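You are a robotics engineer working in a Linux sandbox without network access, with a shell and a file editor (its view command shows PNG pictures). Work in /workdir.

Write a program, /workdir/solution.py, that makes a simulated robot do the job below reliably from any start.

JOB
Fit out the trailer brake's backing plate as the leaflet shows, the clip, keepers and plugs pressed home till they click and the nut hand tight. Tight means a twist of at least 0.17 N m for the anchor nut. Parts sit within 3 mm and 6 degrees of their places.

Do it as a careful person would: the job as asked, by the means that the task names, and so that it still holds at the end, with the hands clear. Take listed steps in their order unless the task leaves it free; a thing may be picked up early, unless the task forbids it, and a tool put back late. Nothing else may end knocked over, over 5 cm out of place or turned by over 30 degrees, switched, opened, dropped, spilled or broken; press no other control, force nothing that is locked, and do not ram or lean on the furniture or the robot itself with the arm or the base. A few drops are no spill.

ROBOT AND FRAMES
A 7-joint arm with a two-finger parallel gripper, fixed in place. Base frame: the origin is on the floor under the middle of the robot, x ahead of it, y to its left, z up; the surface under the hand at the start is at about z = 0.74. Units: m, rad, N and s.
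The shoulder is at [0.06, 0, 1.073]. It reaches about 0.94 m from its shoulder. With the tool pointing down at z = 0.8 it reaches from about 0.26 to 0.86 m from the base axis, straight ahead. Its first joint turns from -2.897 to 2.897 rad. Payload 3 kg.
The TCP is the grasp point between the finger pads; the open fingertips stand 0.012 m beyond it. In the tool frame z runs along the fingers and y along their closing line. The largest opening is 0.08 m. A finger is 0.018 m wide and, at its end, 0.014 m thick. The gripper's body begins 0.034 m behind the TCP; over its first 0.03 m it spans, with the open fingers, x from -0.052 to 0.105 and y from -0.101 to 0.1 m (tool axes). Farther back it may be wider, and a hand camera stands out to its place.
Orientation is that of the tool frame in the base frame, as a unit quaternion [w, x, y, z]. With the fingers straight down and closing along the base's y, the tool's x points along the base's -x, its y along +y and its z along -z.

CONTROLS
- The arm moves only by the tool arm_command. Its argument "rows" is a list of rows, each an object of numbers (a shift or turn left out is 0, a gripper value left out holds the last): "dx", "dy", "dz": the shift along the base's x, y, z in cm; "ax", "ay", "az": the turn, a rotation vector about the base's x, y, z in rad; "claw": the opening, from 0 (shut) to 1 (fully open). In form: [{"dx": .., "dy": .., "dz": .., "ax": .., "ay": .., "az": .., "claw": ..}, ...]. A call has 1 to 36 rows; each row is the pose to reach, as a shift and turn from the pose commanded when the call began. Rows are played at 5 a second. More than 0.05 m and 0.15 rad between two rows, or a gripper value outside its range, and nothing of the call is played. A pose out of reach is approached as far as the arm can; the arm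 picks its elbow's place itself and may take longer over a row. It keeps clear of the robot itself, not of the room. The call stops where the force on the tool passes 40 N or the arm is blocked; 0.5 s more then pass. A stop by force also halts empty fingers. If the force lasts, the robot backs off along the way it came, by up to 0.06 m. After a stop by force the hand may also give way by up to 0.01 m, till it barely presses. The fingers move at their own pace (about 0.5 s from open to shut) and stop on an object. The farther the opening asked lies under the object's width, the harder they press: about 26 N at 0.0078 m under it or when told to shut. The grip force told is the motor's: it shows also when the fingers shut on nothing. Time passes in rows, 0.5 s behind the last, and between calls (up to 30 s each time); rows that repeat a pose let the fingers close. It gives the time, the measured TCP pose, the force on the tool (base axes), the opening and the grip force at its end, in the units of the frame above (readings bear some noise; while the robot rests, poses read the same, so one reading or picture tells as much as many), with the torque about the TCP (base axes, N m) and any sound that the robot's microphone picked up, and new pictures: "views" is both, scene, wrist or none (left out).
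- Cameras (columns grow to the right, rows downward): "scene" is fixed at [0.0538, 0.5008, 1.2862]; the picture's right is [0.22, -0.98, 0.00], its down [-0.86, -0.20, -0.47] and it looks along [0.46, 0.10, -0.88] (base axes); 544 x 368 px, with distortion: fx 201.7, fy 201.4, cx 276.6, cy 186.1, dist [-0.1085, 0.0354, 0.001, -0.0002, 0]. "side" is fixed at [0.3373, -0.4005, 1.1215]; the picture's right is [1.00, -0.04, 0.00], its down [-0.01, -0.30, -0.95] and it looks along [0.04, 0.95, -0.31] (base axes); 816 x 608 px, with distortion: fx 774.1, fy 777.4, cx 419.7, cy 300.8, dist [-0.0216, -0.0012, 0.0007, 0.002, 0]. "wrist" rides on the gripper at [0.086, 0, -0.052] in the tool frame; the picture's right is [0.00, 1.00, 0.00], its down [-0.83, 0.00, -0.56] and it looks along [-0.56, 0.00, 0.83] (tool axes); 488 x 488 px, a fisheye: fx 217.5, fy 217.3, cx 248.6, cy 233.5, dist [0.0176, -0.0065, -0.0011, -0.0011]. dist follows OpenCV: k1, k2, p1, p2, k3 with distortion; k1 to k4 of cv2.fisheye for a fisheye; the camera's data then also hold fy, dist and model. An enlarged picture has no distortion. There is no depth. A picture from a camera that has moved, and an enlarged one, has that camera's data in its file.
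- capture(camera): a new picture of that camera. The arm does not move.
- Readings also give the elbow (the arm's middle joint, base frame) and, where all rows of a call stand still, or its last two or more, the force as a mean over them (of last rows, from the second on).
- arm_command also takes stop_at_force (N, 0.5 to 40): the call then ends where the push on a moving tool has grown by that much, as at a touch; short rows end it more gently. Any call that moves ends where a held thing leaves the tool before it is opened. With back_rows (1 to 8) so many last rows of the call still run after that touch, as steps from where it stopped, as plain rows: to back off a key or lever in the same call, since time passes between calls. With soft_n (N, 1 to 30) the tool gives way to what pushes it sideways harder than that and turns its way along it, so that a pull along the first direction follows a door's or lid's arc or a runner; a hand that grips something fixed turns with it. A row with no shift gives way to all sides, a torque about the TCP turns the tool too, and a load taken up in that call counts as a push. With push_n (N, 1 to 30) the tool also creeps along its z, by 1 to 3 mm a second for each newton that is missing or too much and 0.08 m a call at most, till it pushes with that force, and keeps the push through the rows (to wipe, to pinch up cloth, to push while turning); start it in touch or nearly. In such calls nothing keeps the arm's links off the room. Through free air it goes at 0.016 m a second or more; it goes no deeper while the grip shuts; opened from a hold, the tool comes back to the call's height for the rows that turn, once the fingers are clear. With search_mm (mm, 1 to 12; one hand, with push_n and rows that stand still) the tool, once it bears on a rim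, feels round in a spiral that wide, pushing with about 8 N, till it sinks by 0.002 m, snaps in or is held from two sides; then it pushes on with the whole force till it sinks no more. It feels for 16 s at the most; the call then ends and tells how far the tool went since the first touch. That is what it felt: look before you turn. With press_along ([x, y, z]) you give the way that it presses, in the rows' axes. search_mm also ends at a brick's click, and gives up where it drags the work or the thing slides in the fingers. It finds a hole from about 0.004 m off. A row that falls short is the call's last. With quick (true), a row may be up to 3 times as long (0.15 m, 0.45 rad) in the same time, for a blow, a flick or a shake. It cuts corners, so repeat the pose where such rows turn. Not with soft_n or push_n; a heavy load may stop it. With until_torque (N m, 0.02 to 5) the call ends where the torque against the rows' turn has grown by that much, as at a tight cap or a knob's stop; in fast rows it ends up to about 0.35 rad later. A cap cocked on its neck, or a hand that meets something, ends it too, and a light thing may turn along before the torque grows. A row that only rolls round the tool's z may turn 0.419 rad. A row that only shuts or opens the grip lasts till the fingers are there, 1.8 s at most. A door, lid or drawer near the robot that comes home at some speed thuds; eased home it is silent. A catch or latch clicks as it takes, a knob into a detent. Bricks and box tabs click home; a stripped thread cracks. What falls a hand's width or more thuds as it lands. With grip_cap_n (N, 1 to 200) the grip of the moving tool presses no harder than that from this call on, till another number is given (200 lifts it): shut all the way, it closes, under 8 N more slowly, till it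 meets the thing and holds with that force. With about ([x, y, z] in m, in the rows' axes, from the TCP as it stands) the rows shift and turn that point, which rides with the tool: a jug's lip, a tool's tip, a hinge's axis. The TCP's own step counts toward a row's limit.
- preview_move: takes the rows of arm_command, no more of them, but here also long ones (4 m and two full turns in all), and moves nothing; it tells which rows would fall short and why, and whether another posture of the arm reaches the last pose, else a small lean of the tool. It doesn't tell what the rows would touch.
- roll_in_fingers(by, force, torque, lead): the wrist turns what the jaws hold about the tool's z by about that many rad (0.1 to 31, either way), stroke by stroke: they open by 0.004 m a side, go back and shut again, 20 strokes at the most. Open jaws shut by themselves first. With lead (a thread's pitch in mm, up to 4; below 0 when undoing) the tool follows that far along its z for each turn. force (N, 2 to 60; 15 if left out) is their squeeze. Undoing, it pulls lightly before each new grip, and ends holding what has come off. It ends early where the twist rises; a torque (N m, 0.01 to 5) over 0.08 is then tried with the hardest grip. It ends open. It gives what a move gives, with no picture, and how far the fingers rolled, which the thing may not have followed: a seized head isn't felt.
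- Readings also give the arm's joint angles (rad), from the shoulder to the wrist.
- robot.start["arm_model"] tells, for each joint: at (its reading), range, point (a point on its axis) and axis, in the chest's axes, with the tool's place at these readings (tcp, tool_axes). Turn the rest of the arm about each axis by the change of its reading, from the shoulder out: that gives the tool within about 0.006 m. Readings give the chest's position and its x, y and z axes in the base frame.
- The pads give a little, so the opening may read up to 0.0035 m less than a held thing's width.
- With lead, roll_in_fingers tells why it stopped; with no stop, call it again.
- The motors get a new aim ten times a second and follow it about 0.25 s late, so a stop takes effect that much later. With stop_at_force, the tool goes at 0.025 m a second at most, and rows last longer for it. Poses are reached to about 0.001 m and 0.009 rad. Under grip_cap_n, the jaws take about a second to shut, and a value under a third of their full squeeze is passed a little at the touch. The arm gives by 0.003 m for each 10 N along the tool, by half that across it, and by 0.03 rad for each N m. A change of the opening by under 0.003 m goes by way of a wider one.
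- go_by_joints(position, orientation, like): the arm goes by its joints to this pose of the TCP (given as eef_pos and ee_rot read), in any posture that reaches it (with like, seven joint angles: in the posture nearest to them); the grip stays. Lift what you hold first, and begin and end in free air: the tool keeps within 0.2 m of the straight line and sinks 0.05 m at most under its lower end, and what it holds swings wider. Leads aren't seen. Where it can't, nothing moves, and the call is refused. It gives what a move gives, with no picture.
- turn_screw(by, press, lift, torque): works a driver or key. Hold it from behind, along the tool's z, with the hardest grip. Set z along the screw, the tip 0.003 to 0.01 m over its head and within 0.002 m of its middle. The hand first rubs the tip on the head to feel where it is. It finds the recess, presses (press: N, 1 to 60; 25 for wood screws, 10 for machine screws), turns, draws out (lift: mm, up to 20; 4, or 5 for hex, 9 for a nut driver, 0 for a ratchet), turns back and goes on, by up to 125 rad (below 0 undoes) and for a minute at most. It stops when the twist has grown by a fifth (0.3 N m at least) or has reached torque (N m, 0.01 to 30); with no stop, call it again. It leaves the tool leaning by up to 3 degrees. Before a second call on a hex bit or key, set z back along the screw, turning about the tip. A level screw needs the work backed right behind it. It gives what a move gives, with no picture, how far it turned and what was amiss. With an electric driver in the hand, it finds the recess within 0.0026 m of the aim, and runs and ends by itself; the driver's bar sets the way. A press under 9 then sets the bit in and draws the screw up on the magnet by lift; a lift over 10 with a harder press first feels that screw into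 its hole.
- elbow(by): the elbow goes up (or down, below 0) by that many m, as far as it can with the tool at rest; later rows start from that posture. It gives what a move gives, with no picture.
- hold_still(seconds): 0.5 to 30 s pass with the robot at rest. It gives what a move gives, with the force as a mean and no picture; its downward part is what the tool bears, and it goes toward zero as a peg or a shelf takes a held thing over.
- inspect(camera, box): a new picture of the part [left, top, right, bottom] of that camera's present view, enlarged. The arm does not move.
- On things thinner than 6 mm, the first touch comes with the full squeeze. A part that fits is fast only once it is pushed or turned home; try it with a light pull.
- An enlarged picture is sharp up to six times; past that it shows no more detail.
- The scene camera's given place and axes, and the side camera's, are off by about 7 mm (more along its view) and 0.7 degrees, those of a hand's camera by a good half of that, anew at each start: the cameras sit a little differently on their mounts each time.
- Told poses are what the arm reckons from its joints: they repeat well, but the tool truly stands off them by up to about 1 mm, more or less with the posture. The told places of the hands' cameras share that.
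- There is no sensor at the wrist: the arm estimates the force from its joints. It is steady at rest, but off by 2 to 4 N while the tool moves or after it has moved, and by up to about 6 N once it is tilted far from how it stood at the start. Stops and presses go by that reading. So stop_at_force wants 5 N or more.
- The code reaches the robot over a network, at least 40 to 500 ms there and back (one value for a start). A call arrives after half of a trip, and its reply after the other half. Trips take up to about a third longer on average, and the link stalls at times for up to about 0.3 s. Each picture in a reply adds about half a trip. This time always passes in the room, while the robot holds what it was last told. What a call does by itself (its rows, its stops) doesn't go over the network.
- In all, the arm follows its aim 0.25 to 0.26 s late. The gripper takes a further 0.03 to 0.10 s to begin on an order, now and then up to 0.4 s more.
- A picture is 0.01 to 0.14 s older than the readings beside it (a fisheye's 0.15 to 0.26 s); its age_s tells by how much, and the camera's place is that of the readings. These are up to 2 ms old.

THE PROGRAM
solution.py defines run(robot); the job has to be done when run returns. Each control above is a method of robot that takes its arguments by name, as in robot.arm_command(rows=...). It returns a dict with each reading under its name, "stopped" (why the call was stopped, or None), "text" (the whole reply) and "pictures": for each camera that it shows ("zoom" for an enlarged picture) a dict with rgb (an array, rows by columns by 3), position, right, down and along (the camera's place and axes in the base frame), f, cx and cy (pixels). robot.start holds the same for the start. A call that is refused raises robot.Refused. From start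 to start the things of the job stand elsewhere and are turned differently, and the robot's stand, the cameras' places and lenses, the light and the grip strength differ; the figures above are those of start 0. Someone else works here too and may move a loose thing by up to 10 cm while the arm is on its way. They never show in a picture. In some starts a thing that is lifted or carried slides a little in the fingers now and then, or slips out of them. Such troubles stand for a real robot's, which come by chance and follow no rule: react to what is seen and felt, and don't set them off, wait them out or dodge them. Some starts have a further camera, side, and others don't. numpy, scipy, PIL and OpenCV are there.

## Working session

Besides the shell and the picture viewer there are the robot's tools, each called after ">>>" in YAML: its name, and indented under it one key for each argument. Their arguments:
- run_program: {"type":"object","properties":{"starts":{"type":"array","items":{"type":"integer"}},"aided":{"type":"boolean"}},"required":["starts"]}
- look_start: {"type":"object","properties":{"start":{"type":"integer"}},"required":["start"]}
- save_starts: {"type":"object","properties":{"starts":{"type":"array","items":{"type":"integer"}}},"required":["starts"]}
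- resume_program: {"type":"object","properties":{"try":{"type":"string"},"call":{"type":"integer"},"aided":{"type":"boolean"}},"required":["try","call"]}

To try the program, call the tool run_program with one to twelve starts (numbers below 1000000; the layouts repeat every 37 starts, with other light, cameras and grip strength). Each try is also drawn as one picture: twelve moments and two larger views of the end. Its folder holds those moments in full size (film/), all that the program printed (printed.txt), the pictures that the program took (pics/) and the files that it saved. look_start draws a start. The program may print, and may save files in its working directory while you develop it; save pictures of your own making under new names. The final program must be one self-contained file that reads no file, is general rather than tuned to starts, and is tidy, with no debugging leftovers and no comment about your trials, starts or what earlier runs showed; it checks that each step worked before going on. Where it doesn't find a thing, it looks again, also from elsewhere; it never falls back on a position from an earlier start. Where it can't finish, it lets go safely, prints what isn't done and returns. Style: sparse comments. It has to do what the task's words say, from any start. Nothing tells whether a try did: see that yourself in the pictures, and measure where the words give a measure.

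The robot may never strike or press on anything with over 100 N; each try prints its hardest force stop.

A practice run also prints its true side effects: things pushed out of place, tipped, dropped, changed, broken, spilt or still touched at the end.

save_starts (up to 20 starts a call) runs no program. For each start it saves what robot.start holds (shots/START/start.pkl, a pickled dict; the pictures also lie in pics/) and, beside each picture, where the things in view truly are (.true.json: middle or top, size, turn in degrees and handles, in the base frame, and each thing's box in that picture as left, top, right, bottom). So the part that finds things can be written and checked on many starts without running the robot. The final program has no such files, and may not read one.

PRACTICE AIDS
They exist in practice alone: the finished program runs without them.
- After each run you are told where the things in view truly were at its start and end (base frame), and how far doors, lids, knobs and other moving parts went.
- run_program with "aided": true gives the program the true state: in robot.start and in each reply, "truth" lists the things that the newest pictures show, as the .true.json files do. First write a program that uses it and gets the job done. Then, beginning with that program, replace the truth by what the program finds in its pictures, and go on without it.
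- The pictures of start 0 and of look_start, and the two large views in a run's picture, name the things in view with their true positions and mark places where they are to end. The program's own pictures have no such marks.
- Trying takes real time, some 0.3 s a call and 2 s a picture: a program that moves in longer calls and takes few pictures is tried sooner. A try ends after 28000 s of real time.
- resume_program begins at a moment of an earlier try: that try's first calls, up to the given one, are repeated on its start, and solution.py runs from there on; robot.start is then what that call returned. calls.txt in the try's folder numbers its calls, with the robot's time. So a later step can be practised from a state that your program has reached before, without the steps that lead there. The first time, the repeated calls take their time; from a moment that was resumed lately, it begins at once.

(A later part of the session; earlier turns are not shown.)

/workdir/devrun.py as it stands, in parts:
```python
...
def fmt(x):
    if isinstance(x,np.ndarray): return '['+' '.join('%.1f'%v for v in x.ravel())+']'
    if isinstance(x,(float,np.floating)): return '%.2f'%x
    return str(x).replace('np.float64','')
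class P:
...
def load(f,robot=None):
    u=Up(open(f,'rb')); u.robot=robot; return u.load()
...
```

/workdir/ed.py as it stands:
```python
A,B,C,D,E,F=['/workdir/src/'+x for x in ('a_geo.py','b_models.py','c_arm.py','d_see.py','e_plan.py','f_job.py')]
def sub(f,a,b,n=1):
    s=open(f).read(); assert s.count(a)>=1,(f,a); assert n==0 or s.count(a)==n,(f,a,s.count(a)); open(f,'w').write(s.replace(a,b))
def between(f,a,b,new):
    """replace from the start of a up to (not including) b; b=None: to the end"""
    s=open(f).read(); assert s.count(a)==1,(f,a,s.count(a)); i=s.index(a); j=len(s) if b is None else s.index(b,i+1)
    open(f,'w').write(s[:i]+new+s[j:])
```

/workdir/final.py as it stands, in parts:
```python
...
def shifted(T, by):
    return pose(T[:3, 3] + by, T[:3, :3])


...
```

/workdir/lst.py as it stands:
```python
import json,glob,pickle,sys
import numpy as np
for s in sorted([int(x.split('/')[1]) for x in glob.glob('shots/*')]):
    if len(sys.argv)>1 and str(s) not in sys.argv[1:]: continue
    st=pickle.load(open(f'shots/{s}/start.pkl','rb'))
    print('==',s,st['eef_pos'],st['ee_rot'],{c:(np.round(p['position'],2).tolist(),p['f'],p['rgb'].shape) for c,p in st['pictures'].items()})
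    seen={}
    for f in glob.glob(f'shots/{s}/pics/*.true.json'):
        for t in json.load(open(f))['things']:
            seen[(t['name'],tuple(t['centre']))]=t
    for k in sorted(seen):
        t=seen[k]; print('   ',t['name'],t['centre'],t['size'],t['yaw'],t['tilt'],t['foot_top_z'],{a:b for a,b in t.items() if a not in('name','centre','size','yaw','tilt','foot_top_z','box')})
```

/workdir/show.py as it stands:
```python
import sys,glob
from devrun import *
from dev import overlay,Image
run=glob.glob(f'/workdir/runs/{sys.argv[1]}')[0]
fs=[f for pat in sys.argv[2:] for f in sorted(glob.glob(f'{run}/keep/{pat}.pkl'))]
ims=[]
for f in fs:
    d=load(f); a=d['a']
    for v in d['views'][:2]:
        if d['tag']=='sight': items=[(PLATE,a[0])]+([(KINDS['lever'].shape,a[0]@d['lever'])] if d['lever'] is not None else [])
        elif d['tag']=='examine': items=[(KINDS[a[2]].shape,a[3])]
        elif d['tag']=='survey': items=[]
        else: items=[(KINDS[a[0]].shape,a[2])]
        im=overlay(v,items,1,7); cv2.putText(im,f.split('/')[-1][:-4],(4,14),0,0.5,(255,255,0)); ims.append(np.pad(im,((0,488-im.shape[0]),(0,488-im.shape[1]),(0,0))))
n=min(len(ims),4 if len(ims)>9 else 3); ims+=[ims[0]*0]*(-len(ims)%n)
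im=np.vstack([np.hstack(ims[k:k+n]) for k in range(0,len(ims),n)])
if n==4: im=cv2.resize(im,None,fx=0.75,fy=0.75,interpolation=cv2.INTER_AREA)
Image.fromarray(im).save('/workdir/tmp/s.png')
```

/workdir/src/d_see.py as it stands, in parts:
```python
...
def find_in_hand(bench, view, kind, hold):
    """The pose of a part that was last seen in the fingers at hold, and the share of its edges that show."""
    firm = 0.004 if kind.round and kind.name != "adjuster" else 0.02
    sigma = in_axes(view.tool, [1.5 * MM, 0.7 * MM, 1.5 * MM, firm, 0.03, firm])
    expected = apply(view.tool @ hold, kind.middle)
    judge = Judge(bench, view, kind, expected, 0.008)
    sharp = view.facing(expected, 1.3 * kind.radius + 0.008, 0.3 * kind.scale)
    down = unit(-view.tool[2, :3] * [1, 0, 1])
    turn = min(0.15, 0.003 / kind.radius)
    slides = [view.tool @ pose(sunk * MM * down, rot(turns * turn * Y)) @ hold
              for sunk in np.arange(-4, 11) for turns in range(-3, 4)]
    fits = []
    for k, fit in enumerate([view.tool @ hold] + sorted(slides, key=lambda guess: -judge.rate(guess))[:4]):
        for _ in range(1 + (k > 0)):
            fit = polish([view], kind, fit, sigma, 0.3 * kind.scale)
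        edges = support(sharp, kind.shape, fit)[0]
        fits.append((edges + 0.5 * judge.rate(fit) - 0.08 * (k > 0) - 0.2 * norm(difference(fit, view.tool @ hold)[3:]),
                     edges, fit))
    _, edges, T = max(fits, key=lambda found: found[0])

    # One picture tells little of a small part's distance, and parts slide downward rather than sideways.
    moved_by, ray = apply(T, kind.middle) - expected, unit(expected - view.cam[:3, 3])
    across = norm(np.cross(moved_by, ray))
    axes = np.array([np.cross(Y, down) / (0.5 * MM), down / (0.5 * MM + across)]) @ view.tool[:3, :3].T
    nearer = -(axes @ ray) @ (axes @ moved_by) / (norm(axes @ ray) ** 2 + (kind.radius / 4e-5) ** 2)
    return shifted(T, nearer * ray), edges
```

```bash
cd /workdir && python3 - <<'EOF'
from ed import *
sub(D,"    return shifted(T, nearer * ray), edges","    return shifted(T, kind.round * nearer * ray), edges")
EOF
for s in 0 3 19; do echo == $s; grep -A14 "in hand" runs/012_start$s/log.txt | tail -16 | cut -c1-330; grep roll_in runs/012_start$s/calls.log | cut -c1-700; done; grep -h roll_in runs/011*/calls.log | cut -c1-700
```

```text
== 0
 642  1124 in hand 0.55 [0.3 -0.2 1.4 -0.1 118.6 -0.2] 21.40
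 642  1124 set down [353.0 -27.3 7.3] tool 37.00 part 4.80
 644  1132   down [-0.4 -0.0 0.2 -2.8 -1.7 -4.6] None
 650  1143 examine nut [('nut', (0.7))] moved [0.8 0.1 0.2] tilt 0.00 gap 0.22
 652  1146 pregrasp 0.66 shift [-0.1 -0.0 -0.1] astray 0.11 tool tilt 0.00 hold [0.0 -0.0 7.5] open 30.20
 655  1152 gripped [-0.0 -0.3 0.7 2.1 0.4 -0.6] 21.40 22.20 [1.4 -1.5 1.8]
 657  1154 in hand 0.50 [0.3 -0.2 0.9 0.0 -0.7 -0.2] 21.40
 659  1159 in hand 0.43 [-0.1 -0.0 -0.0 0.1 -5.5 -0.2] 21.40
 660  1159 sight [0.3 -0.2 -0.4 0.1 0.9 -0.3]
 663  1163 aligned [1.1 -0.2 -0.2 8.6 0.6 -5.1] early 0
 664  1166 inserted [-0.3 0.3 8.9 -1.3 -1.8 -5.1] stopped in row 9: the force on the tool changed by as much as was asked; the commanded pose now lies on the row's line, as far along as the tool got [-0.3 -1.7 1.3]
 665  1228 rolled [0.1 0.0 3.6 -1.1 8.3 1727.5] None
 666  1298 rolled [0.3 -0.2 -0.7 15.2 -0.5 1901.2] None
 667  1338 rolled [-0.1 -0.6 -0.6 5.8 11.8 -1778.3] the twist at the wrist rose to the torque asked for
 670  1341 check 0.26 0.77 [0.2 0.6 0.7 0.9 -0.4 495.7]
 670  1341 done
665 1227.70 roll_in_fingers {'by': 25, 'lead': 1.4, 'torque': 0.32} [393.1 556.9 803.8] [1.0 -1.5 0.9] 0.0346 0.0 [1.44, 0.75, -0.44, 1.79, 0.46, 0.72, 2.07] ['mean force: [0.77, -1.3, -0.15]', 'fingers rolled: 20.246', 'strokes: 7']
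666 1297.80 roll_in_fingers {'by': 25, 'lead': 1.4, 'torque': 0.32} [393.3 556.7 799.5] [2.0 -1.0 -0.7] 0.0349 0.1 [1.19, 0.7, -0.17, 1.81, 0.21, 0.65, 2.05] ['mean force: [1.95, -1.65, -0.47]', 'fingers rolled: 18.675', 'strokes: 7']
667 1338.20 roll_in_fingers {'by': 25, 'lead': 1.4, 'torque': 0.32} [392.9 556.3 799.6] [0.3 -1.4 0.3] 0.0346 0.0 [0.72, 0.72, 0.33, 1.8, -0.34, 0.67, -0.21] ['mean force: [0.38, -1.47, 0.03]', 'fingers rolled: 2.339', 'strokes: 5', 'stopped: the twist at the wrist rose to the torque asked for']
== 3
 467   773 inserted [0.3 -0.2 -0.1 4.7 4.8 1.0] None [-0.1 -1.8 2.3]
 470   776 check 0.36 0.87 [0.4 -0.0 0.0 3.1 2.5 0.0]
 470   776 ===== 16 nut cpu 51.54
 476   787 examine nut [('nut', (0.73))] moved [-0.8 -0.3 0.3] tilt 0.00 gap 0.29
 479   790 pregrasp 0.64 shift [-0.1 0.1 0.0] astray 0.12 tool tilt 0.00 hold [0.0 0.0 7.5] open 30.20
 482   795 gripped [0.3 -0.7 0.6 -3.4 -3.7 -0.4] 21.30 22.20 [-2.1 -2.8 -0.5]
 484   798 in hand 0.57 [-0.1 -0.0 0.3 -0.1 -2.1 -0.1] 21.30
 486   802 in hand 0.48 [0.1 -0.0 -0.1 -0.1 -3.9 -0.0] 21.30
 487   802 sight [0.1 0.2 0.3 0.4 -0.3 -0.6]
 490   806 aligned [0.2 -0.5 -0.8 1.9 -0.2 -0.3] early 0
 491   808 inserted [-0.2 0.2 8.2 -0.5 -1.7 2.1] stopped in row 9: the force on the tool changed by as much as was asked; the commanded pose now lies on the row's line, as far along as the tool got [-0.6 -3.4 1.5]
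 492   878 rolled [-0.1 0.6 4.3 -9.1 1.7 -1230.2] None
 493   955 rolled [-0.6 0.4 1.2 5.3 9.5 -305.6] None
 494   987 rolled [-0.3 0.4 2.3 13.5 -7.9 1863.2] the twist at the wrist rose to the torque asked for
 497   990 check 0.23 0.67 [-0.1 0.6 0.6 0.8 -0.1 -4.5]
 497   990 done
492 877.90 roll_in_fingers {'by': 25, 'lead': 1.4, 'torque': 0.32} [570.7 380.3 804.2] [-0.4 -2.5 1.0] 0.0346 0.0 [-1.53, -1.23, 1.96, 1.77, 1.28, 1.14, 1.64] ['mean force: [-0.33, -2.76, 0.85]', 'fingers rolled: 20.071', 'strokes: 7']
493 954.70 roll_in_fingers {'by': 25, 'lead': 1.4, 'torque': 0.32} [570.2 380.1 801.1] [-0.2 -3.2 -0.3] 0.0346 0.1 [-1.56, -1.17, 2.01, 1.77, 1.24, 1.1, 0.72] ['mean force: [-0.4, -3.17, -0.27]', 'fingers rolled: 18.972', 'strokes: 8']
494 987.40 roll_in_fingers {'by': 25, 'lead': 1.4, 'torque': 0.32} [570.5 380.1 802.2] [-0.6 -3.0 0.0] 0.0353 0.0 [-1.65, -1.02, 2.17, 1.79, 1.05, 0.96, -1.38] ['mean force: [-0.55, -3.0, -0.01]', 'fingers rolled: 2.007', 'strokes: 4', 'stopped: the twist at the wrist rose to the torque asked for']
== 19
 408   697 in hand 0.43 [-0.2 -0.1 -0.3 -0.1 -0.0 0.1] 21.60
 410   701 in hand 0.49 [-0.1 -0.0 0.1 0.0 -1.2 0.1] 21.60
 411   701 sight [0.3 0.1 0.0 -0.4 -0.1 1.1]
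 414   705 aligned [-0.2 0.0 -0.5 3.0 -4.6 3.0] early 0
 415   708 inserted [0.2 -0.1 8.5 1.1 -4.2 1.5] stopped in row 10: the force on the tool changed by as much as was asked; the commanded pose now lies on the row's line, as far along as the tool got [-0.6 0.9 -0.8]
 416   776 rolled [0.4 -0.2 6.2 2.3 8.2 -1410.7] None
 417   846 rolled [-0.1 -1.1 2.4 5.6 3.0 -1422.3] None
 418   910 rolled [0.1 0.1 2.7 5.2 0.9 -1395.1] None
 420   913 Traceback (most recent call last):
  File "/workdir/devrun.py", line 75, in play
    job.fit(step)
    ~~~~~~~^^^^^^
  File "/workdir/src/f_job.py", line 504, in fit
    if self.attempt(step, part, views):
       ~~~~~~~~~~~~^^^^^^^^^^^^^^^^^^^
  File "/workdir/src/f_job.py", line 493, in attempt
416 775.50 roll_in_fingers {'by': 25, 'lead': 1.4, 'torque': 0.32} [641.6 238.4 805.8] [0.2 1.1 -2.3] 0.0347 0.0 [0.71, 0.66, -0.33, 1.89, 0.35, 0.65, 2.01] ['mean force: [0.2, 1.16, -2.4]', 'fingers rolled: 20.246', 'strokes: 7']
417 845.50 roll_in_fingers {'by': 25, 'lead': 1.4, 'torque': 0.32} [641.1 237.5 802.0] [1.6 0.2 -1.3] 0.0342 0.1 [0.7, 0.67, -0.32, 1.9, 0.35, 0.63, 2.02] ['mean force: [1.27, 0.07, -1.22]', 'fingers rolled: 18.85', 'strokes: 7']
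418 910.10 roll_in_fingers {'by': 25, 'lead': 1.4, 'torque': 0.32} [641.3 238.7 802.3] [0.3 1.2 -1.2] 0.0364 0.1 [0.7, 0.67, -0.32, 1.89, 0.34, 0.63, 2.0] ['mean force: [0.23, 1.03, -1.21]', 'fingers rolled: 15.708', 'strokes: 6']
644 1056.30 roll_in_fingers {'by': 12.5, 'lead': 1.5, 'torque': 0.25} [676.7 415.4 808.0] [0.9 -0.7 -2.2] 0.0347 0.0 [0.72, 0.95, -0.18, 1.32, 0.18, 0.88, 0.53] ['mean force: [0.88, -0.92, -2.34]', 'fingers rolled: 12.497', 'strokes: 5']
646 1104.00 roll_in_fingers {'by': 12.5, 'lead': 1.5, 'torque': 0.25} [677.6 415.2 804.8] [1.2 -0.6 -1.4] 0.0347 0.0 [0.61, 0.94, -0.02, 1.33, 0.01, 0.85, 0.55] ['mean force: [0.84, -0.48, -2.11]', 'fingers rolled: 12.497', 'strokes: 5']
648 1151.70 roll_in_fingers {'by': 12.5, 'lead': 1.5, 'torque': 0.25} [677.6 415.5 802.3] [0.3 -1.2 -2.5] 0.0347 0.1 [0.58, 0.95, 0.02, 1.32, -0.04, 0.86, 0.52] ['mean force: [0.33, -1.14, -2.33]', 'fingers rolled: 12.497', 'strokes: 5']
650 1163.70 roll_in_fingers {'by': 12.5, 'lead': 1.5, 'torque': 0.25} [677.3 415.3 802.1] [2.0 -1.2 -1.1] 0.0347 0.1 [0.63, 0.95, -0.05, 1.32, 0.03, 0.86, 0.88] ['mean force: [2.21, -1.42, -1.62]', 'fingers rolled: 0.192', 'strokes: 2', 'stopped: the twist at the wrist rose to the torque asked for']
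```

```bash
cd /workdir && grep -A22 "===== 5" runs/012_start13/log.txt | cut -c1-260; sed -n 140,156p runs/012_start13/calls.log | cut -c1-260; python3 lst.py 13; python3 show.py 012_start13 '014*_examine' '014*_pregrasp' '015*_pregrasp' '01[56]*_examine'
```

```text
 139   218 ===== 5 grey shoe cpu 25.84
 143   225 examine grey shoe [('grey shoe', (0.86))] moved [0.1 0.4 0.3] tilt 6.00 gap 3.42
 145   231 pregrasp 0.70 shift [-0.1 -0.1 -2.1] astray 1.68 tool tilt 18.00 hold [-0.0 -121.7 43.3] open 23.13
 148   236 gripped [0.3 -0.3 -0.8 -6.2 2.8 0.1] 0.00 7.00 [2.0 -0.5 -0.3]
 149   238 take failed [0.3 -0.3 -0.8 -6.2 2.8 0.1] None
 150   240 no take True
 154   246 examine grey shoe [('grey shoe', (0.26))] moved [12.3 13.4 2.5] tilt 2.50 gap -0.52
 174   263 stock 17 grey shoe [346.6 194.8] 3 q0.80; washer [170.2 -124.7] 0 q0.85; adjuster [325.6 -99.4] 91 q0.64; keeper [348.3 -30.5] 0 q0.73; keeper [176.8 -75.0] 0 q0.69; red spring [108.2 173.9] 0 q0.85; red spring [214.2 -153.5] 0 q0.78; seat [215.0 11
 178   274 examine grey shoe [('grey shoe', (0.85))] moved [-0.3 0.9 0.3] tilt 4.10 gap 3.02
 178   274 no take False
 182   279 examine grey shoe [('grey shoe', (0.85))] moved [0.2 0.4 0.4] tilt 4.00 gap 3.62
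 182   279 no take False
 186   284 examine grey shoe [('grey shoe', (0.85))] moved [-0.1 -0.3 -0.3] tilt 4.10 gap 3.01
 186   284 no take False
 190   289 examine grey shoe [('grey shoe', (0.84))] moved [0.0 0.0 0.1] tilt 4.10 gap 3.02
 190   289 no take False
 194   293 examine grey shoe [('grey shoe', (0.85))] moved [-0.0 -0.1 0.0] tilt 4.10 gap 3.10
 194   293 no take False
 198   298 examine grey shoe [('grey shoe', (0.85))] moved [-0.3 0.1 -0.2] tilt 4.10 gap 2.76
 198   298 no take False
 202   303 examine grey shoe [('grey shoe', (0.85))] moved [0.3 0.0 0.2] tilt 4.10 gap 3.09
 202   303 no take False
 206   308 examine grey shoe [('grey shoe', (0.85))] moved [-0.0 0.2 -0.1] tilt 4.10 gap 3.00
140 222.10 arm_command {'rows': 16} [905.9 195.5 989.7] [1.5 -0.3 -1.6] 0.08 0.0 [0.38, 0.97, -0.24, 0.97, 0.09, 0.73, 0.22] ['cmd', '[367.3 -250.0 150.8]', 'err', '[-0.3 -0.0 -0.2]']
141 222.10 inspect {'camera': 'wrist'}
142 225.10 arm_command {'rows': 11} [877.9 138.1 1070.2] [1.0 -1.5 -0.8] 0.08 0.1 [0.05, 0.74, 0.11, 1.13, 0.25, 0.86, -0.7] ['cmd', '[-28.2 -57.6 79.4]', 'err', '[0.2 0.2 1.1]']
143 225.10 inspect {'camera': 'wrist'}
144 230.90 arm_command {'rows': 13} [878.1 178.1 839.5] [3.5 -0.3 -1.1] 0.0232 0.1 [0.24, 1.12, -0.02, 0.98, -0.13, 0.75, -1.14] ['cmd', '[0.4 40.1 -230.0]', 'err', '[-0.2 -0.1 -0.7]']
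145 230.90 inspect {'camera': 'wrist'}
146 232.20 arm_command {'rows': 2} [883.3 177.8 822.4] [1.8 -0.8 -2.1] 0.0232 0.0 [0.24, 1.19, -0.02, 0.9, -0.13, 0.76, -1.14] ['cmd', '[5.3 -0.5 -17.4]', 'err', '[-0.1 0.2 0.3]']
147 235.10 arm_command {'rows': 11, 'stop_at_force': 7} [892.4 176.4 794.8] [1.1 -0.8 -2.7] 0.0232 0.0 [0.24, 1.34, -0.02, 0.69, -0.13, 0.82, -1.15] ['cmd', '[8.8 -1.1 -26.8]', 'err', '[0.3 -0.3 -0.8]']
148 236.30 arm_command {'rows': 2} [892.4 176.7 795.2] [2.0 -0.5 -0.3] 0.0 25.3 [0.24, 1.34, -0.02, 0.69, -0.13, 0.82, -1.15] ['cmd', '[0.0 0.0 0.0]', 'err', '[0.0 0.3 0.4]']
149 237.50 arm_command {'rows': 2} [892.4 176.7 795.2] [1.6 -0.2 -0.4] 0.023 0.1 [0.24, 1.34, -0.02, 0.69, -0.13, 0.82, -1.15] ['cmd', '[0.0 0.0 0.0]', 'err', '[0.0 0.0 0.0]']
150 239.50 arm_command {'rows': 7} [878.4 177.9 838.0] [0.6 -0.9 -0.1] 0.023 0.0 [0.24, 1.13, -0.02, 0.97, -0.14, 0.75, -1.14] ['cmd', '[-13.8 1.5 42.8]', 'err', '[-0.2 -0.3 0.0]']
151 243.20 arm_command {'rows': 15} [908.7 181.9 988.1] [3.4 -0.7 -1.4] 0.0798 0.1 [0.24, 0.95, -0.06, 0.99, 0.18, 0.72, -0.24] ['cmd', '[30.4 3.9 150.2]', 'err', '[-0.1 0.1 -0.1]']
152 243.20 inspect {'camera': 'wrist'}
153 246.20 arm_command {'rows': 11} [862.6 226.3 1067.8] [2.4 -1.4 -0.5] 0.0798 0.0 [0.57, 0.82, -0.42, 1.04, -0.0, 0.92, 0.69] ['cmd', '[-46.4 44.7 79.5]', 'err', '[0.3 -0.3 0.2]']
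154 246.20 inspect {'camera': 'wrist'}
155 252.60 arm_command {'rows': 26} [318.1 630.3 1016.2] [-0.3 0.2 -1.5] 0.0798 0.0 [1.14, 0.53, 0.12, 1.45, -0.3, 1.29, -1.0] ['cmd', '[-544.5 404.2 -51.5]', 'err', '[0.0 -0.2 -0.1]']
156 252.60 capture {'camera': 'wrist'}
== 13 [0.4374, 0.2853, 0.9967] [0.0, 0.001, 1.0, 0.0] {'scene': ([0.4, 0.65, 1.45], 310.5, (368, 544, 3)), 'wrist': ([0.35, 0.28, 1.05], 217.5, (488, 488, 3)), 'side': ([0.75, -0.35, 1.67], 687.7, (608, 816, 3))}
    brown lined brake shoe [0.419, 0.577, 0.769] [0.108, 0.223, 0.04] -45.0 0 [0.749, 0.789] {}
    curved magnet lever [0.506, 0.509, 0.782] [0.081, 0.141, 0.051] -45.0 0 [0.757, 0.808] {}
    gold spring keeper [0.676, 0.165, 0.754] [0.022, 0.022, 0.011] 84.0 0 [0.749, 0.76] {}
    gold spring keeper [0.829, 0.075, 0.754] [0.022, 0.022, 0.011] 18.0 0 [0.749, 0.76] {}
    grey lined brake shoe [0.946, 0.196, 0.766] [0.108, 0.223, 0.04] 150.0 5 [0.737, 0.796] {}
    red hold down spring [0.647, 0.083, 0.76] [0.017, 0.017, 0.022] -143.0 0 [0.749, 0.771] {}
    red hold down spring [0.804, 0.39, 0.751] [0.017, 0.017, 0.022] -172.0 0 [0.74, 0.762] {}
    round brake magnet [0.402, 0.407, 0.759] [0.05, 0.05, 0.02] -64.0 0 [0.749, 0.769] {}
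    rubber blanking plug [0.688, 0.115, 0.758] [0.022, 0.022, 0.019] -22.0 0 [0.749, 0.768] {}
    rubber blanking plug [0.73, 0.226, 0.758] [0.022, 0.022, 0.019] 123.0 0 [0.749, 0.768] {}
    short green spring [0.423, 0.273, 0.755] [0.022, 0.022, 0.012] 40.0 0 [0.749, 0.761] {}
    spring seat [0.801, 0.302, 0.76] [0.022, 0.022, 0.006] -45.0 0 [0.757, 0.763] {}
    spring seat [0.834, 0.269, 0.76] [0.022, 0.022, 0.006] -45.0 0 [0.757, 0.763] {}
    star wheel adjuster [0.764, 0.042, 0.763] [0.08, 0.028, 0.028] -101.0 0 [0.749, 0.777] {}
    white magnet clip [0.391, 0.665, 0.756] [0.018, 0.018, 0.014] 151.0 0 [0.749, 0.763] {}
    wide anchor washer [0.636, 0.134, 0.759] [0.044, 0.044, 0.004] -45.0 0 [0.757, 0.761] {}
```

View /workdir/tmp/s.png

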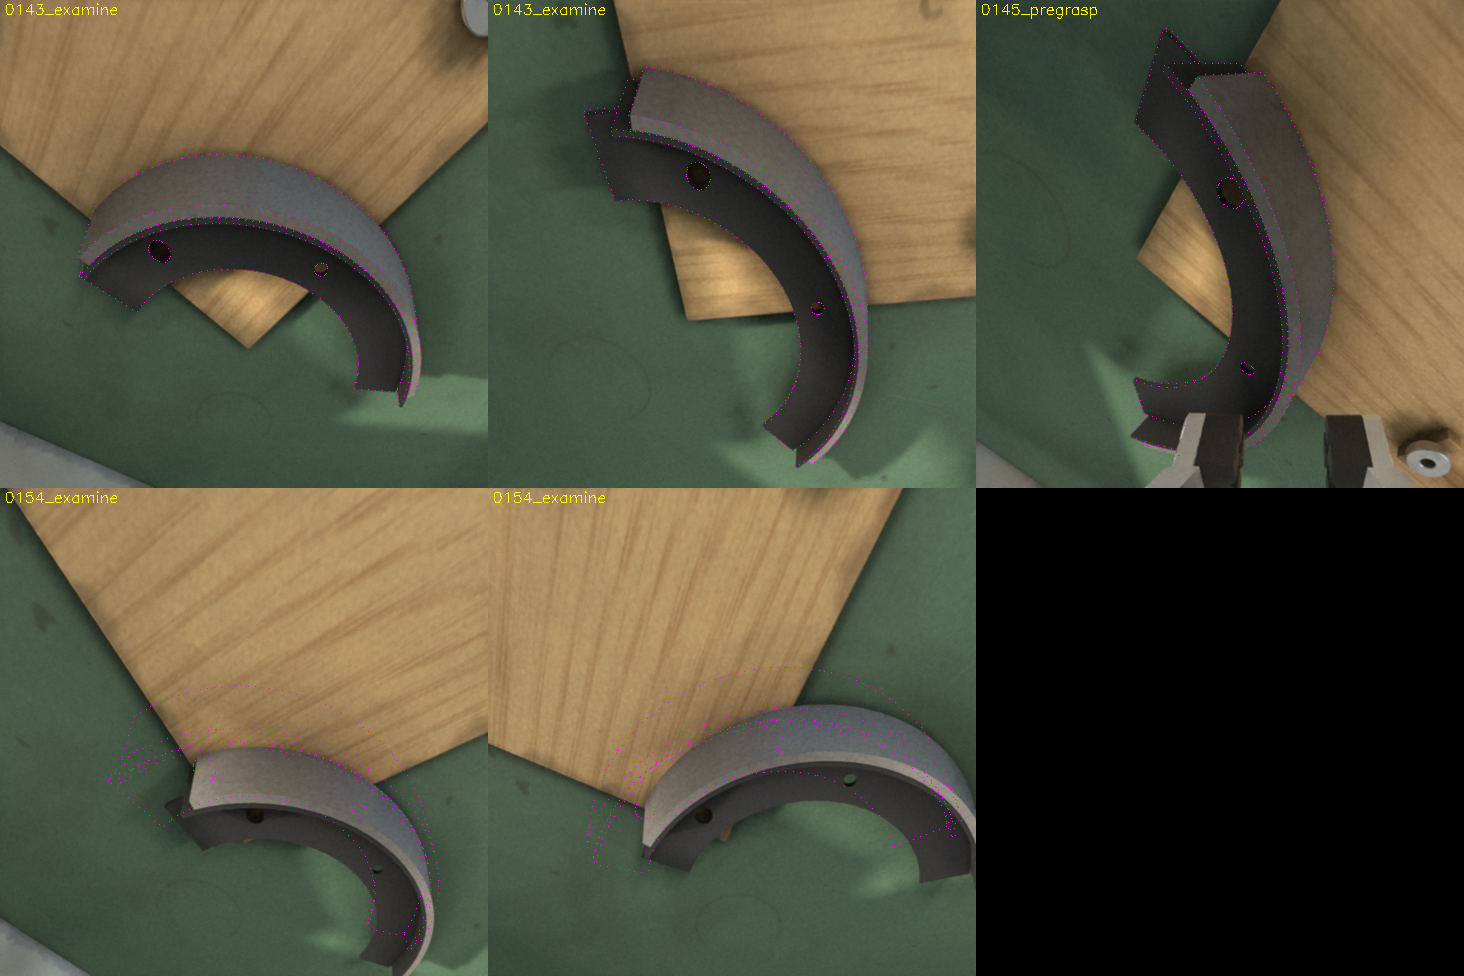

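```bash
cd /workdir && grep -H "lost" runs/01[012]*/log.txt | cut -c1-200; grep -H "left the tool" runs/01[012]*/calls.log | cut -c1-420; sed -n '/===== 10/,/===== 11/p' runs/012_start0/log.txt | cut -c1-700; sed -n '/===== 0/,/===== 1 /p' runs/012_start0/log.txt | cut -c1-200
```

```text
runs/011_start0/log.txt: 247   474 lost plug
runs/011_start0/log.txt: 411   740 lost plug
runs/012_start0/log.txt: 140   254 lost clip [-285.9 -150.6 118.1]
runs/012_start0/log.txt: 221   408 lost brown shoe [-374.4 13.4 86.5]
runs/012_start0/log.txt: 279   502 lost grey shoe [126.3 26.4 111.6]
runs/011_start0/calls.log:247 474.20 arm_command {'rows': 23} [181.4 553.0 856.7] [0.6 -2.0 0.0] 0.0 18.0 [1.42, 0.38, -0.06, 2.16, 0.04, 0.59, -0.64] ['cmd', '[247.7 -95.3 24.9]', 'err', '[-78.4 31.4 -0.4]', 'heard: thud', 'hardest press of base, trunk or arm so far: 41 N', 'stops so far: 1', 'stopped in row 18: the held thing left the tool; the command']
runs/012_start0/calls.log:139 252.30 arm_command {'rows': 31} [12.6 580.7 878.9] [-0.1 -2.4 -0.2] 0.0 17.8 [1.8, 0.55, 0.02, 1.83, -0.65, 1.22, -1.56] ['cmd', '[-35.1 42.4 -36.9]', 'err', '[25.3 -30.8 88.1]', 'heard: thud', 'stopped in row 10: the held thing left the tool; the commanded pose is now the measured one']
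runs/012_start0/calls.log:220 406.00 arm_command {'rows': 10} [65.4 759.4 847.6] [2.7 -2.2 -0.1] 0.0 18.0 [1.82, 0.99, -0.4, 1.18, 0.41, 1.06, -0.87] ['cmd', '[0.0 0.0 62.0]', 'err', '[-0.4 0.0 0.4]', 'stopped in row 10: the held thing left the tool; the commanded pose is now the measured one']
runs/012_start0/calls.log:278 500.10 arm_command {'rows': 11} [428.9 414.7 872.4] [0.7 -1.4 2.2] 0.0 18.6 [1.41, 0.39, -0.56, 2.19, 0.33, 0.65, -0.39] ['cmd', '[-173.9 145.1 -3.0]', 'err', '[6.2 -5.0 28.7]', 'stopped in row 9: the held thing left the tool; the commanded pose is now the measured one']
 468   837 ===== 10 seat cpu 76.99
 472   844 examine seat [('seat', (0.47)), ('nut', (0.31))] moved [1.0 1.1 0.0] tilt 78.70 gap -0.00
 472   844 no take False
 476   850 examine seat [('seat', (0.47)), ('nut', (0.31))] moved [0.4 0.3 -0.3] tilt 78.60 gap -0.32
 476   850 no take False
 480   856 examine seat [('seat', (0.47)), ('nut', (0.27))] moved [0.1 -0.2 -0.2] tilt 78.70 gap -0.55
 480   856 no take False
 484   861 examine seat [('seat', (0.39)), ('nut', (0.36))] moved [-1.1 0.7 0.8] tilt 72.30 gap 0.30
 504   879 stock 17 washer [169.9 -124.8] 0 q0.83; keeper [244.0 255.1] 0 q0.81; keeper [398.3 33.6] 0 q0.74; red spring [162.7 -192.8] 0 q0.77; red spring [185.8 -21.6] 0 q0.71; seat [217.5 113.0] 0 q0.78; nut [276.3 -188.5] 28 q0.57
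 509   890 examine seat [('seat', (0.81)), ('nut', (0.32))] moved [-0.0 0.1 -0.2] tilt 0.00 gap -0.22
 511   892 pregrasp 0.74 shift [-0.1 -0.5 0.1] astray 0.51 tool tilt 0.00 hold [-0.0 -0.0 10.6] open 29.90
 514   898 gripped [-0.1 -0.1 0.3 2.4 -3.1 1.7] 20.80 21.90 [1.0 -1.7 0.7]
 516   901 in hand 0.58 [-0.5 -0.3 0.8 0.0 -10.2 0.0] 20.80
 518   906 in hand 0.45 [-0.7 -0.1 -0.1 0.1 21.1 0.0] 20.80
 519   906 sight [0.5 -0.6 -0.2 -0.4 -0.4 -1.2]
 522   910 aligned [-0.1 0.6 -0.4 -3.2 -1.5 0.1] early 0
 523   914 inserted [0.0 0.9 1.1 -1.3 -2.3 -2.5] None [-1.8 -1.3 5.6]
 526   918 check 0.34 0.89 [0.3 -0.2 -0.3 0.4 -0.7 -0.0]
 526   918 ===== 11 red spring cpu 85.84
  34    43 ===== 0 lever cpu 14.23
  38    65 examine lever [('lever', (0.79))] moved [-0.6 0.0 -0.1] tilt 0.40 gap -0.65
  40    68 pregrasp 0.66 shift [0.1 -0.3 -0.5] astray 0.54 tool tilt 0.40 hold [0.0 -59.9 13.2] open 26.00
  43    73 gripped [0.4 0.2 -0.6 1.0 3.7 0.3] 19.50 18.00 [-1.4 -2.9 3.5]
  45    76 in hand 0.50 [-0.3 0.5 0.1 -2.3 -5.3 -6.1] 19.50
  45    76 set down [-285.1 -57.6 3.1] tool 1.00 part 1.30
  47    82   down [-0.2 0.2 -0.6 1.0 -0.1 -0.6] None
  53    92 examine lever [('lever', (0.76))] moved [0.3 1.2 0.3] tilt 0.50 gap -0.35
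  55    97 pregrasp 0.67 shift [0.0 -0.3 -0.8] astray 0.81 tool tilt 0.50 hold [0.0 -59.9 13.2] open 26.00
  58   103 gripped [-0.1 -0.4 0.3 0.7 -5.0 0.8] 19.50 18.00 [1.4 0.3 0.3]
  60   106 in hand 0.50 [-0.2 0.5 1.1 -2.3 -2.2 6.3] 19.50
  62   109 in hand 0.53 [-0.2 0.2 -0.0 -2.8 -1.9 -3.6] 19.50
  63   109 sight [0.0 -0.4 -0.5 -0.1 1.4 -0.1]
  66   114 aligned [0.2 -0.2 0.0 -0.2 7.6 9.5] early 0
  67   119 inserted [-0.2 0.1 0.1 2.1 -0.4 -0.4] None [1.1 -2.8 2.3]
  70   122 check 0.66 0.78 [-0.1 -0.3 -0.2 0.0 0.2 -0.9]
  70   122 ===== 1 green spring cpu 18.22
```

```bash
cd /workdir && grep -h "examine" runs/012*/log.txt runs/011*/log.txt | sed -E "s/np.float64//g" | python3 -c "
import sys,re,collections
d=collections.defaultdict(list)
for l in sys.stdin:
    m=re.findall(r\"\('([a-z ]+)', \(?([0-9.-]+)\)?\)\",l); k=max(m,key=lambda x:float(x[1])); d[k[0]].append(float(k[1]))
for k,v in d.items(): print(k,sorted(v))
"; grep stock runs/012_start0/log.txt | cut -c1-900; python3 show.py 012_start0 '0472_examine' '0038_examine' '0642_inhand'
```

```text
lever [0.73, 0.76, 0.76, 0.78, 0.79, 0.79, 0.79]
green spring [0.66, 0.7, 0.7, 0.71, 0.72, 0.74, 0.75]
magnet [0.77, 0.77, 0.8, 0.8, 0.81, 0.82]
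clip [0.63, 0.67, 0.69, 0.69, 0.69, 0.73, 0.74, 0.74, 0.74, 0.75, 0.77, 0.77]
brown shoe [0.79, 0.8, 0.8, 0.81, 0.81, 0.83, 0.85]
grey shoe [0.26, 0.84, 0.85, 0.85, 0.85, 0.85, 0.85, 0.85, 0.85, 0.85, 0.85, 0.85, 0.85, 0.85, 0.85, 0.86, 0.86, 0.88, 0.88, 0.89, 0.9]
plug [0.62, 0.63, 0.64, 0.64, 0.65, 0.66, 0.67, 0.68, 0.69, 0.69, 0.7, 0.71, 0.72, 0.72, 0.73, 0.73, 0.73, 0.74, 0.75, 0.76, 0.76, 0.76, 0.77, 0.77, 0.77, 0.78]
adjuster [0.61, 0.63, 0.64, 0.64]
seat [0.39, 0.47, 0.47, 0.47, 0.73, 0.75, 0.75, 0.76, 0.77, 0.77, 0.79, 0.79, 0.79, 0.81]
red spring [0.79, 0.79, 0.81, 0.81, 0.82, 0.83, 0.83, 0.83, 0.83, 0.83]
keeper [0.36, 0.7, 0.72, 0.72, 0.73, 0.74, 0.74, 0.75, 0.78, 0.8, 0.82, 0.82]
washer [0.83, 0.83, 0.83, 0.84]
nut [0.65, 0.66, 0.7, 0.7, 0.73]
  34    43 stock 17 grey shoe [296.9 24.6] 0 q0.80; brown shoe [-365.6 62.7] 2 q0.74; lever [-186.5 47.9] 2 q0.76; magnet [-289.0 -149.2] 0 q0.78; washer [169.9 -124.6] 0 q0.82; adjuster [385.8 -121.1] 86 q0.63; keeper [243.8 254.9] 0 q0.82; keeper [398.4 33.6] 0 q0.72; red spring [162.9 -192.6] 0 q0.76; red spring [185.8 -21.6] 0 q0.73; green spring [-355.8 -107.3] 0 q0.68; seat [214.9 110.1] 0 q0.79; seat [167.9 109.9] 0 q0.78; plug [212.7 165.8] 90 q0.61; plug [422.0 -26.8] 90 q0.60; nut [276.2 -188.2] 28 q0.57; clip [-147.9 -206.7] 180 q0.54
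 160   271 stock 17 grey shoe [297.2 24.9] 0 q0.81; brown shoe [-358.4 62.5] 2 q0.79; washer [170.0 -124.7] 0 q0.83; adjuster [385.6 -121.0] 87 q0.63; keeper [244.1 255.3] 0 q0.82; keeper [398.3 33.6] 0 q0.74; red spring [162.8 -192.8] 0 q0.76; red spring [186.1 -21.3] 0 q0.70; seat [215.1 110.4] 0 q0.79; seat [167.8 110.2] 0 q0.77; clip [-221.0 -121.6] 180 q0.63; plug [421.9 -26.8] 90 q0.63; plug [212.8 166.1] 90 q0.61; nut [276.5 -188.2] 28 q0.55
 243   426 stock 17 grey shoe [297.0 24.6] 1 q0.86; brown shoe [-358.5 59.2] 2 q0.77; washer [170.2 -124.8] 0 q0.88; adjuster [385.8 -121.2] 89 q0.70; keeper [243.9 255.1] 0 q0.78; keeper [398.2 33.5] 0 q0.75; red spring [163.1 -192.9] 0 q0.80; red spring [186.1 -21.8] 0 q0.78; seat [168.0 109.9] 0 q0.75; seat [215.0 110.1] 0 q0.73; plug [212.7 165.8] 90 q0.66; plug [421.8 -27.0] 90 q0.62; nut [276.4 -188.1] 28 q0.58
 300   520 stock 17 grey shoe [246.5 29.0] 0 q0.83; washer [169.8 -124.7] 0 q0.83; adjuster [385.9 -120.9] 90 q0.66; keeper [243.8 254.6] 0 q0.79; keeper [398.5 33.9] 0 q0.72; red spring [162.9 -192.7] 0 q0.79; red spring [185.8 -21.7] 0 q0.70; seat [168.0 110.5] 0 q0.77; seat [-264.4 315.5] 82 q0.60; plug [212.5 166.1] 90 q0.58; plug [421.8 -26.6] 90 q0.57; nut [276.3 -187.6] 28 q0.54
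 504   879 stock 17 washer [169.9 -124.8] 0 q0.83; keeper [244.0 255.1] 0 q0.81; keeper [398.3 33.6] 0 q0.74; red spring [162.7 -192.8] 0 q0.77; red spring [185.8 -21.6] 0 q0.71; seat [217.5 113.0] 0 q0.78; nut [276.3 -188.5] 28 q0.57
```

View /workdir/tmp/s.png

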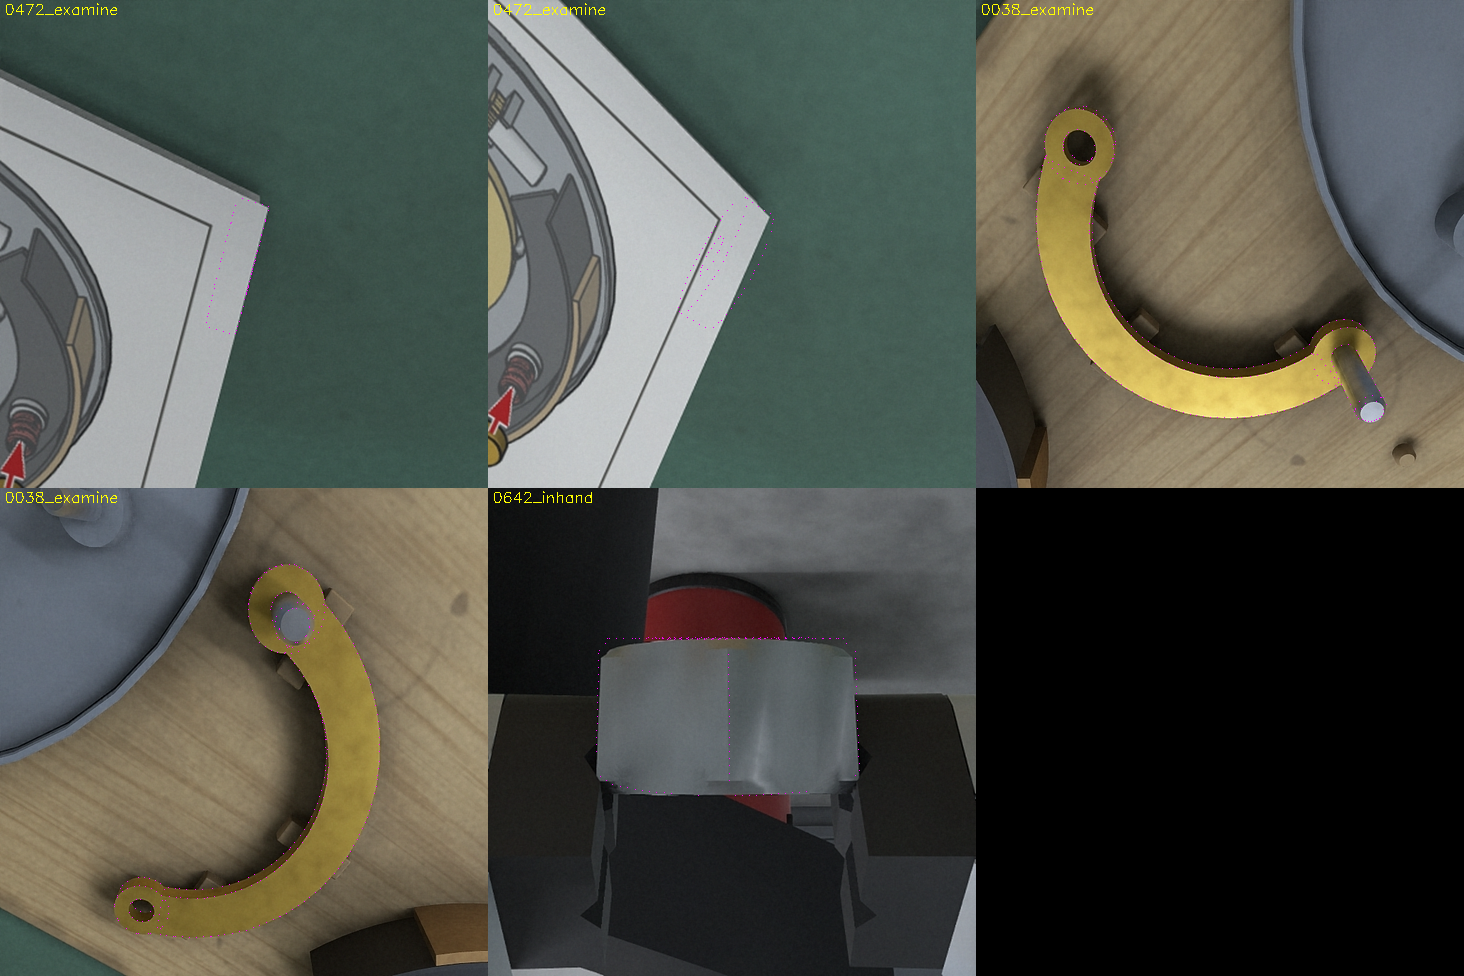

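```bash
cd /workdir && sed -n '186,197p' runs/012_start3/calls.log | cut -c1-250; grep -c elbow runs/012_start*/calls.log; grep " elbow " runs/012_start0/calls.log | cut -c1-250 | head -5; grep " elbow " runs/012_start3/calls.log | cut -c1-250 | head -8; python3 - <<'EOF'
import pickle,numpy as np
s=pickle.load(open('/workdir/shots/0/start.pkl','rb')); print(s['arm_model']['range'])
import re,glob
for f in sorted(glob.glob('/workdir/runs/012*/calls.log')):
    Q=np.array([eval(m) for l in open(f) for m in re.findall(r'\[(?:-?[0-9.]+, ){6}-?[0-9.]+\]',l)])
    print(f,Q.min(0),Q.max(0))
EOF
```

```text
186 298.10 arm_command {'rows': 12, 'stop_at_force': 7} [384.3 117.1 755.5] [0.3 0.6 -0.4] 0.03 0.0 [0.38, 0.38, -0.22, 2.62, 1.34, 0.8, -2.95] ['cmd', '[-0.5 0.3 -28.7]', 'err', '[0.2 0.4 -0.4]']
187 299.20 arm_command {'rows': 2} [384.2 117.1 755.5] [-1.0 -0.2 -0.7] 0.0205 34.8 [0.38, 0.38, -0.22, 2.62, 1.34, 0.8, -2.95] ['cmd', '[0.0 0.0 0.0]', 'err', '[-0.1 0.0 0.0]']
188 301.80 arm_command {'rows': 10} [384.4 116.9 817.5] [0.4 -1.8 -0.2] 0.0205 34.6 [0.39, 0.15, -0.26, 2.71, 1.16, 0.81, -2.76] ['cmd', '[0.0 0.0 62.0]', 'err', '[0.2 -0.2 0.0]']
189 301.80 inspect {'camera': 'wrist'}
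190 310.00 arm_command {'rows': 24} [248.0 471.3 789.4] [-0.1 -1.4 1.5] 0.0205 35.3 [-0.79, -0.93, 2.22, 2.16, -0.02, 0.75, -1.08] ['cmd', '[-136.6 354.5 -27.6]', 'err', '[0.2 -0.1 -0.5]']
191 312.80 arm_command {'rows': 11, 'stop_at_force': 7} [247.7 471.3 764.9] [0.1 -2.5 1.5] 0.0205 35.1 [-0.82, -0.98, 2.26, 2.13, -0.0, 0.74, -1.07] ['cmd', '[-0.3 -0.0 -25.3]', 'err', '[-0.0 0.0 0.8]']
192 313.80 arm_command {'rows': 2} [247.7 471.4 764.9] [-0.6 -3.9 1.1] 0.0296 0.1 [-0.83, -0.97, 2.26, 2.12, -0.0, 0.74, -1.07] ['cmd', '[0.0 0.0 0.0]', 'err', '[0.0 0.1 0.0]']
193 315.80 arm_command {'rows': 7} [247.9 471.1 809.7] [0.2 -1.9 1.3] 0.0296 0.1 [-0.77, -0.89, 2.18, 2.16, -0.04, 0.8, -1.1] ['cmd', '[0.0 0.0 45.0]', 'err', '[0.2 -0.3 -0.2]']
194 317.80 elbow {'by': 0.25} [248.1 471.2 810.0] [-0.4 -2.2 -0.6] 0.0296 0.0 [-1.43, -0.56, 2.83, 2.12, -0.73, 0.98, -0.64] ['out of reach, approached as far as the arm can: row 1']
195 321.00 arm_command {'rows': 13} [255.1 466.7 864.8] [-1.0 -1.1 -0.7] 0.0798 0.0 [-1.29, -0.29, 2.5, 2.37, 0.33, 0.56, -1.5] ['cmd', '[7.6 -5.2 55.1]', 'err', '[-0.6 0.7 -0.3]']
196 321.00 inspect {'camera': 'wrist'}
197 322.00 elbow {'by': 0.25} [255.1 466.7 864.7] [-1.1 -0.6 -0.3] 0.0798 0.0 [-1.29, -0.29, 2.5, 2.37, 0.32, 0.56, -1.5] ['out of reach, approached as far as the arm can: row 1']
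runs/012_start0/calls.log:8
runs/012_start13/calls.log:0
runs/012_start19/calls.log:8
runs/012_start3/calls.log:44
127 226.60 elbow {'by': 0.25} [38.8 567.0 810.2] [0.9 -3.4 0.3] 0.0259 0.0 [1.02, 0.59, 0.5, 2.11, 0.39, 0.6, -2.02] ['out of reach, approached as far as the arm can: row 1']
234 418.60 elbow {'by': 0.25} [210.5 482.2 1016.6] [-0.1 -0.3 -0.4] 0.08 0.1 [2.02, 0.01, -0.69, 2.19, -0.23, 1.09, -0.9] ['out of reach, approached as far as the arm can: row 1']
239 423.00 elbow {'by': 0.25} [351.9 341.8 1016.4] [-1.2 -0.5 -0.3] 0.08 0.2 [1.63, -0.25, -0.67, 2.43, -0.47, 1.02, -1.11] ['out of reach, approached as far as the arm can: row 1']
244 433.70 elbow {'by': 0.25} [494.0 199.6 1016.2] [0.9 -0.6 0.0] 0.08 0.1 [1.14, -0.21, -0.64, 2.42, -0.48, 0.87, -1.53] ['out of reach, approached as far as the arm can: row 1']
268 480.60 elbow {'by': 0.25} [553.4 293.0 971.4] [0.9 -0.7 -0.2] 0.08 0.1 [1.33, 0.28, -0.83, 2.09, 0.27, 0.88, 0.35] ['out of reach, approached as far as the arm can: row 1']
89 134.40 elbow {'by': 0.25} [243.7 333.8 875.1] [-0.9 -2.7 -1.0] 0.0794 0.1 [0.21, -0.13, 0.91, 2.78, 0.24, 0.46, -2.93] ['out of reach, approached as far as the arm can: row 1']
92 140.20 elbow {'by': 0.25} [243.0 326.6 875.2] [-1.6 -1.8 -0.1] 0.0794 0.1 [0.21, -0.16, 0.92, 2.8, 0.29, 0.45, -1.24] ['out of reach, approached as far as the arm can: row 1']
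110 166.00 elbow {'by': 0.25} [457.2 264.3 838.5] [-0.3 -2.4 1.3] 0.0578 0.0 [-0.04, 0.29, 0.58, 2.47, -0.36, 0.45, -0.57] ['out of reach, approached as far as the arm can: row 1']
113 170.10 elbow {'by': 0.25} [170.0 350.8 849.4] [0.5 -2.3 0.6] 0.0798 0.0 [0.26, -0.05, 1.04, 2.83, 0.15, 0.34, -0.58] ['out of reach, approached as far as the arm can: row 1']
116 176.20 elbow {'by': 0.25} [172.7 355.5 849.9] [0.7 -2.7 0.0] 0.0798 0.1 [0.39, -0.03, 0.89, 2.82, 0.06, 0.34, -2.27] ['out of reach, approached as far as the arm can: row 1']
133 200.90 elbow {'by': 0.25} [456.1 265.4 860.0] [-1.2 -2.5 -0.3] 0.0262 0.0 [-0.03, 0.22, 0.59, 2.48, -0.28, 0.47, -2.18] ['out of reach, approached as far as the arm can: row 1']
136 206.10 elbow {'by': 0.25} [245.9 612.8 970.5] [-2.7 -1.7 0.3] 0.0798 0.0 [1.08, 0.38, 0.21, 1.83, -0.1, 0.94, -2.15] ['out of reach, approached as far as the arm can: row 1']
194 317.80 elbow {'by': 0.25} [248.1 471.2 810.0] [-0.4 -2.2 -0.6] 0.0296 0.0 [-1.43, -0.56, 2.83, 2.12, -0.73, 0.98, -0.64] ['out of reach, approached as far as the arm can: row 1']
[[-2.86234, 2.86234], [-1.72788, 1.72788], [-2.86234, 2.86234], [0.10472, 3.03687], [-2.86234, 2.86234], [-0.57596, 3.12414], [-3.64774, 2.07694]]
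/workdir/runs/012_start0/calls.log [ 0.21 -0.44 -0.96  0.82 -1.18 -0.03 -3.52] [2.42 1.28 0.62 2.92 0.91 1.68 2.07]
/workdir/runs/012_start13/calls.log [ 0.05  0.03 -0.42  0.69 -0.47  0.24 -2.92] [1.23 1.34 0.53 2.57 0.35 1.45 1.74]
/workdir/runs/012_start19/calls.log [-0.58 -0.26 -0.48  0.81 -0.9  -0.06 -3.16] [0.95 1.29 1.09 2.94 1.88 1.57 2.02]
/workdir/runs/012_start3/calls.log [-2.85 -1.23 -0.31  1.36 -0.96  0.02 -3.66] [1.26 0.94 2.85 2.89 1.51 1.45 1.74]
```

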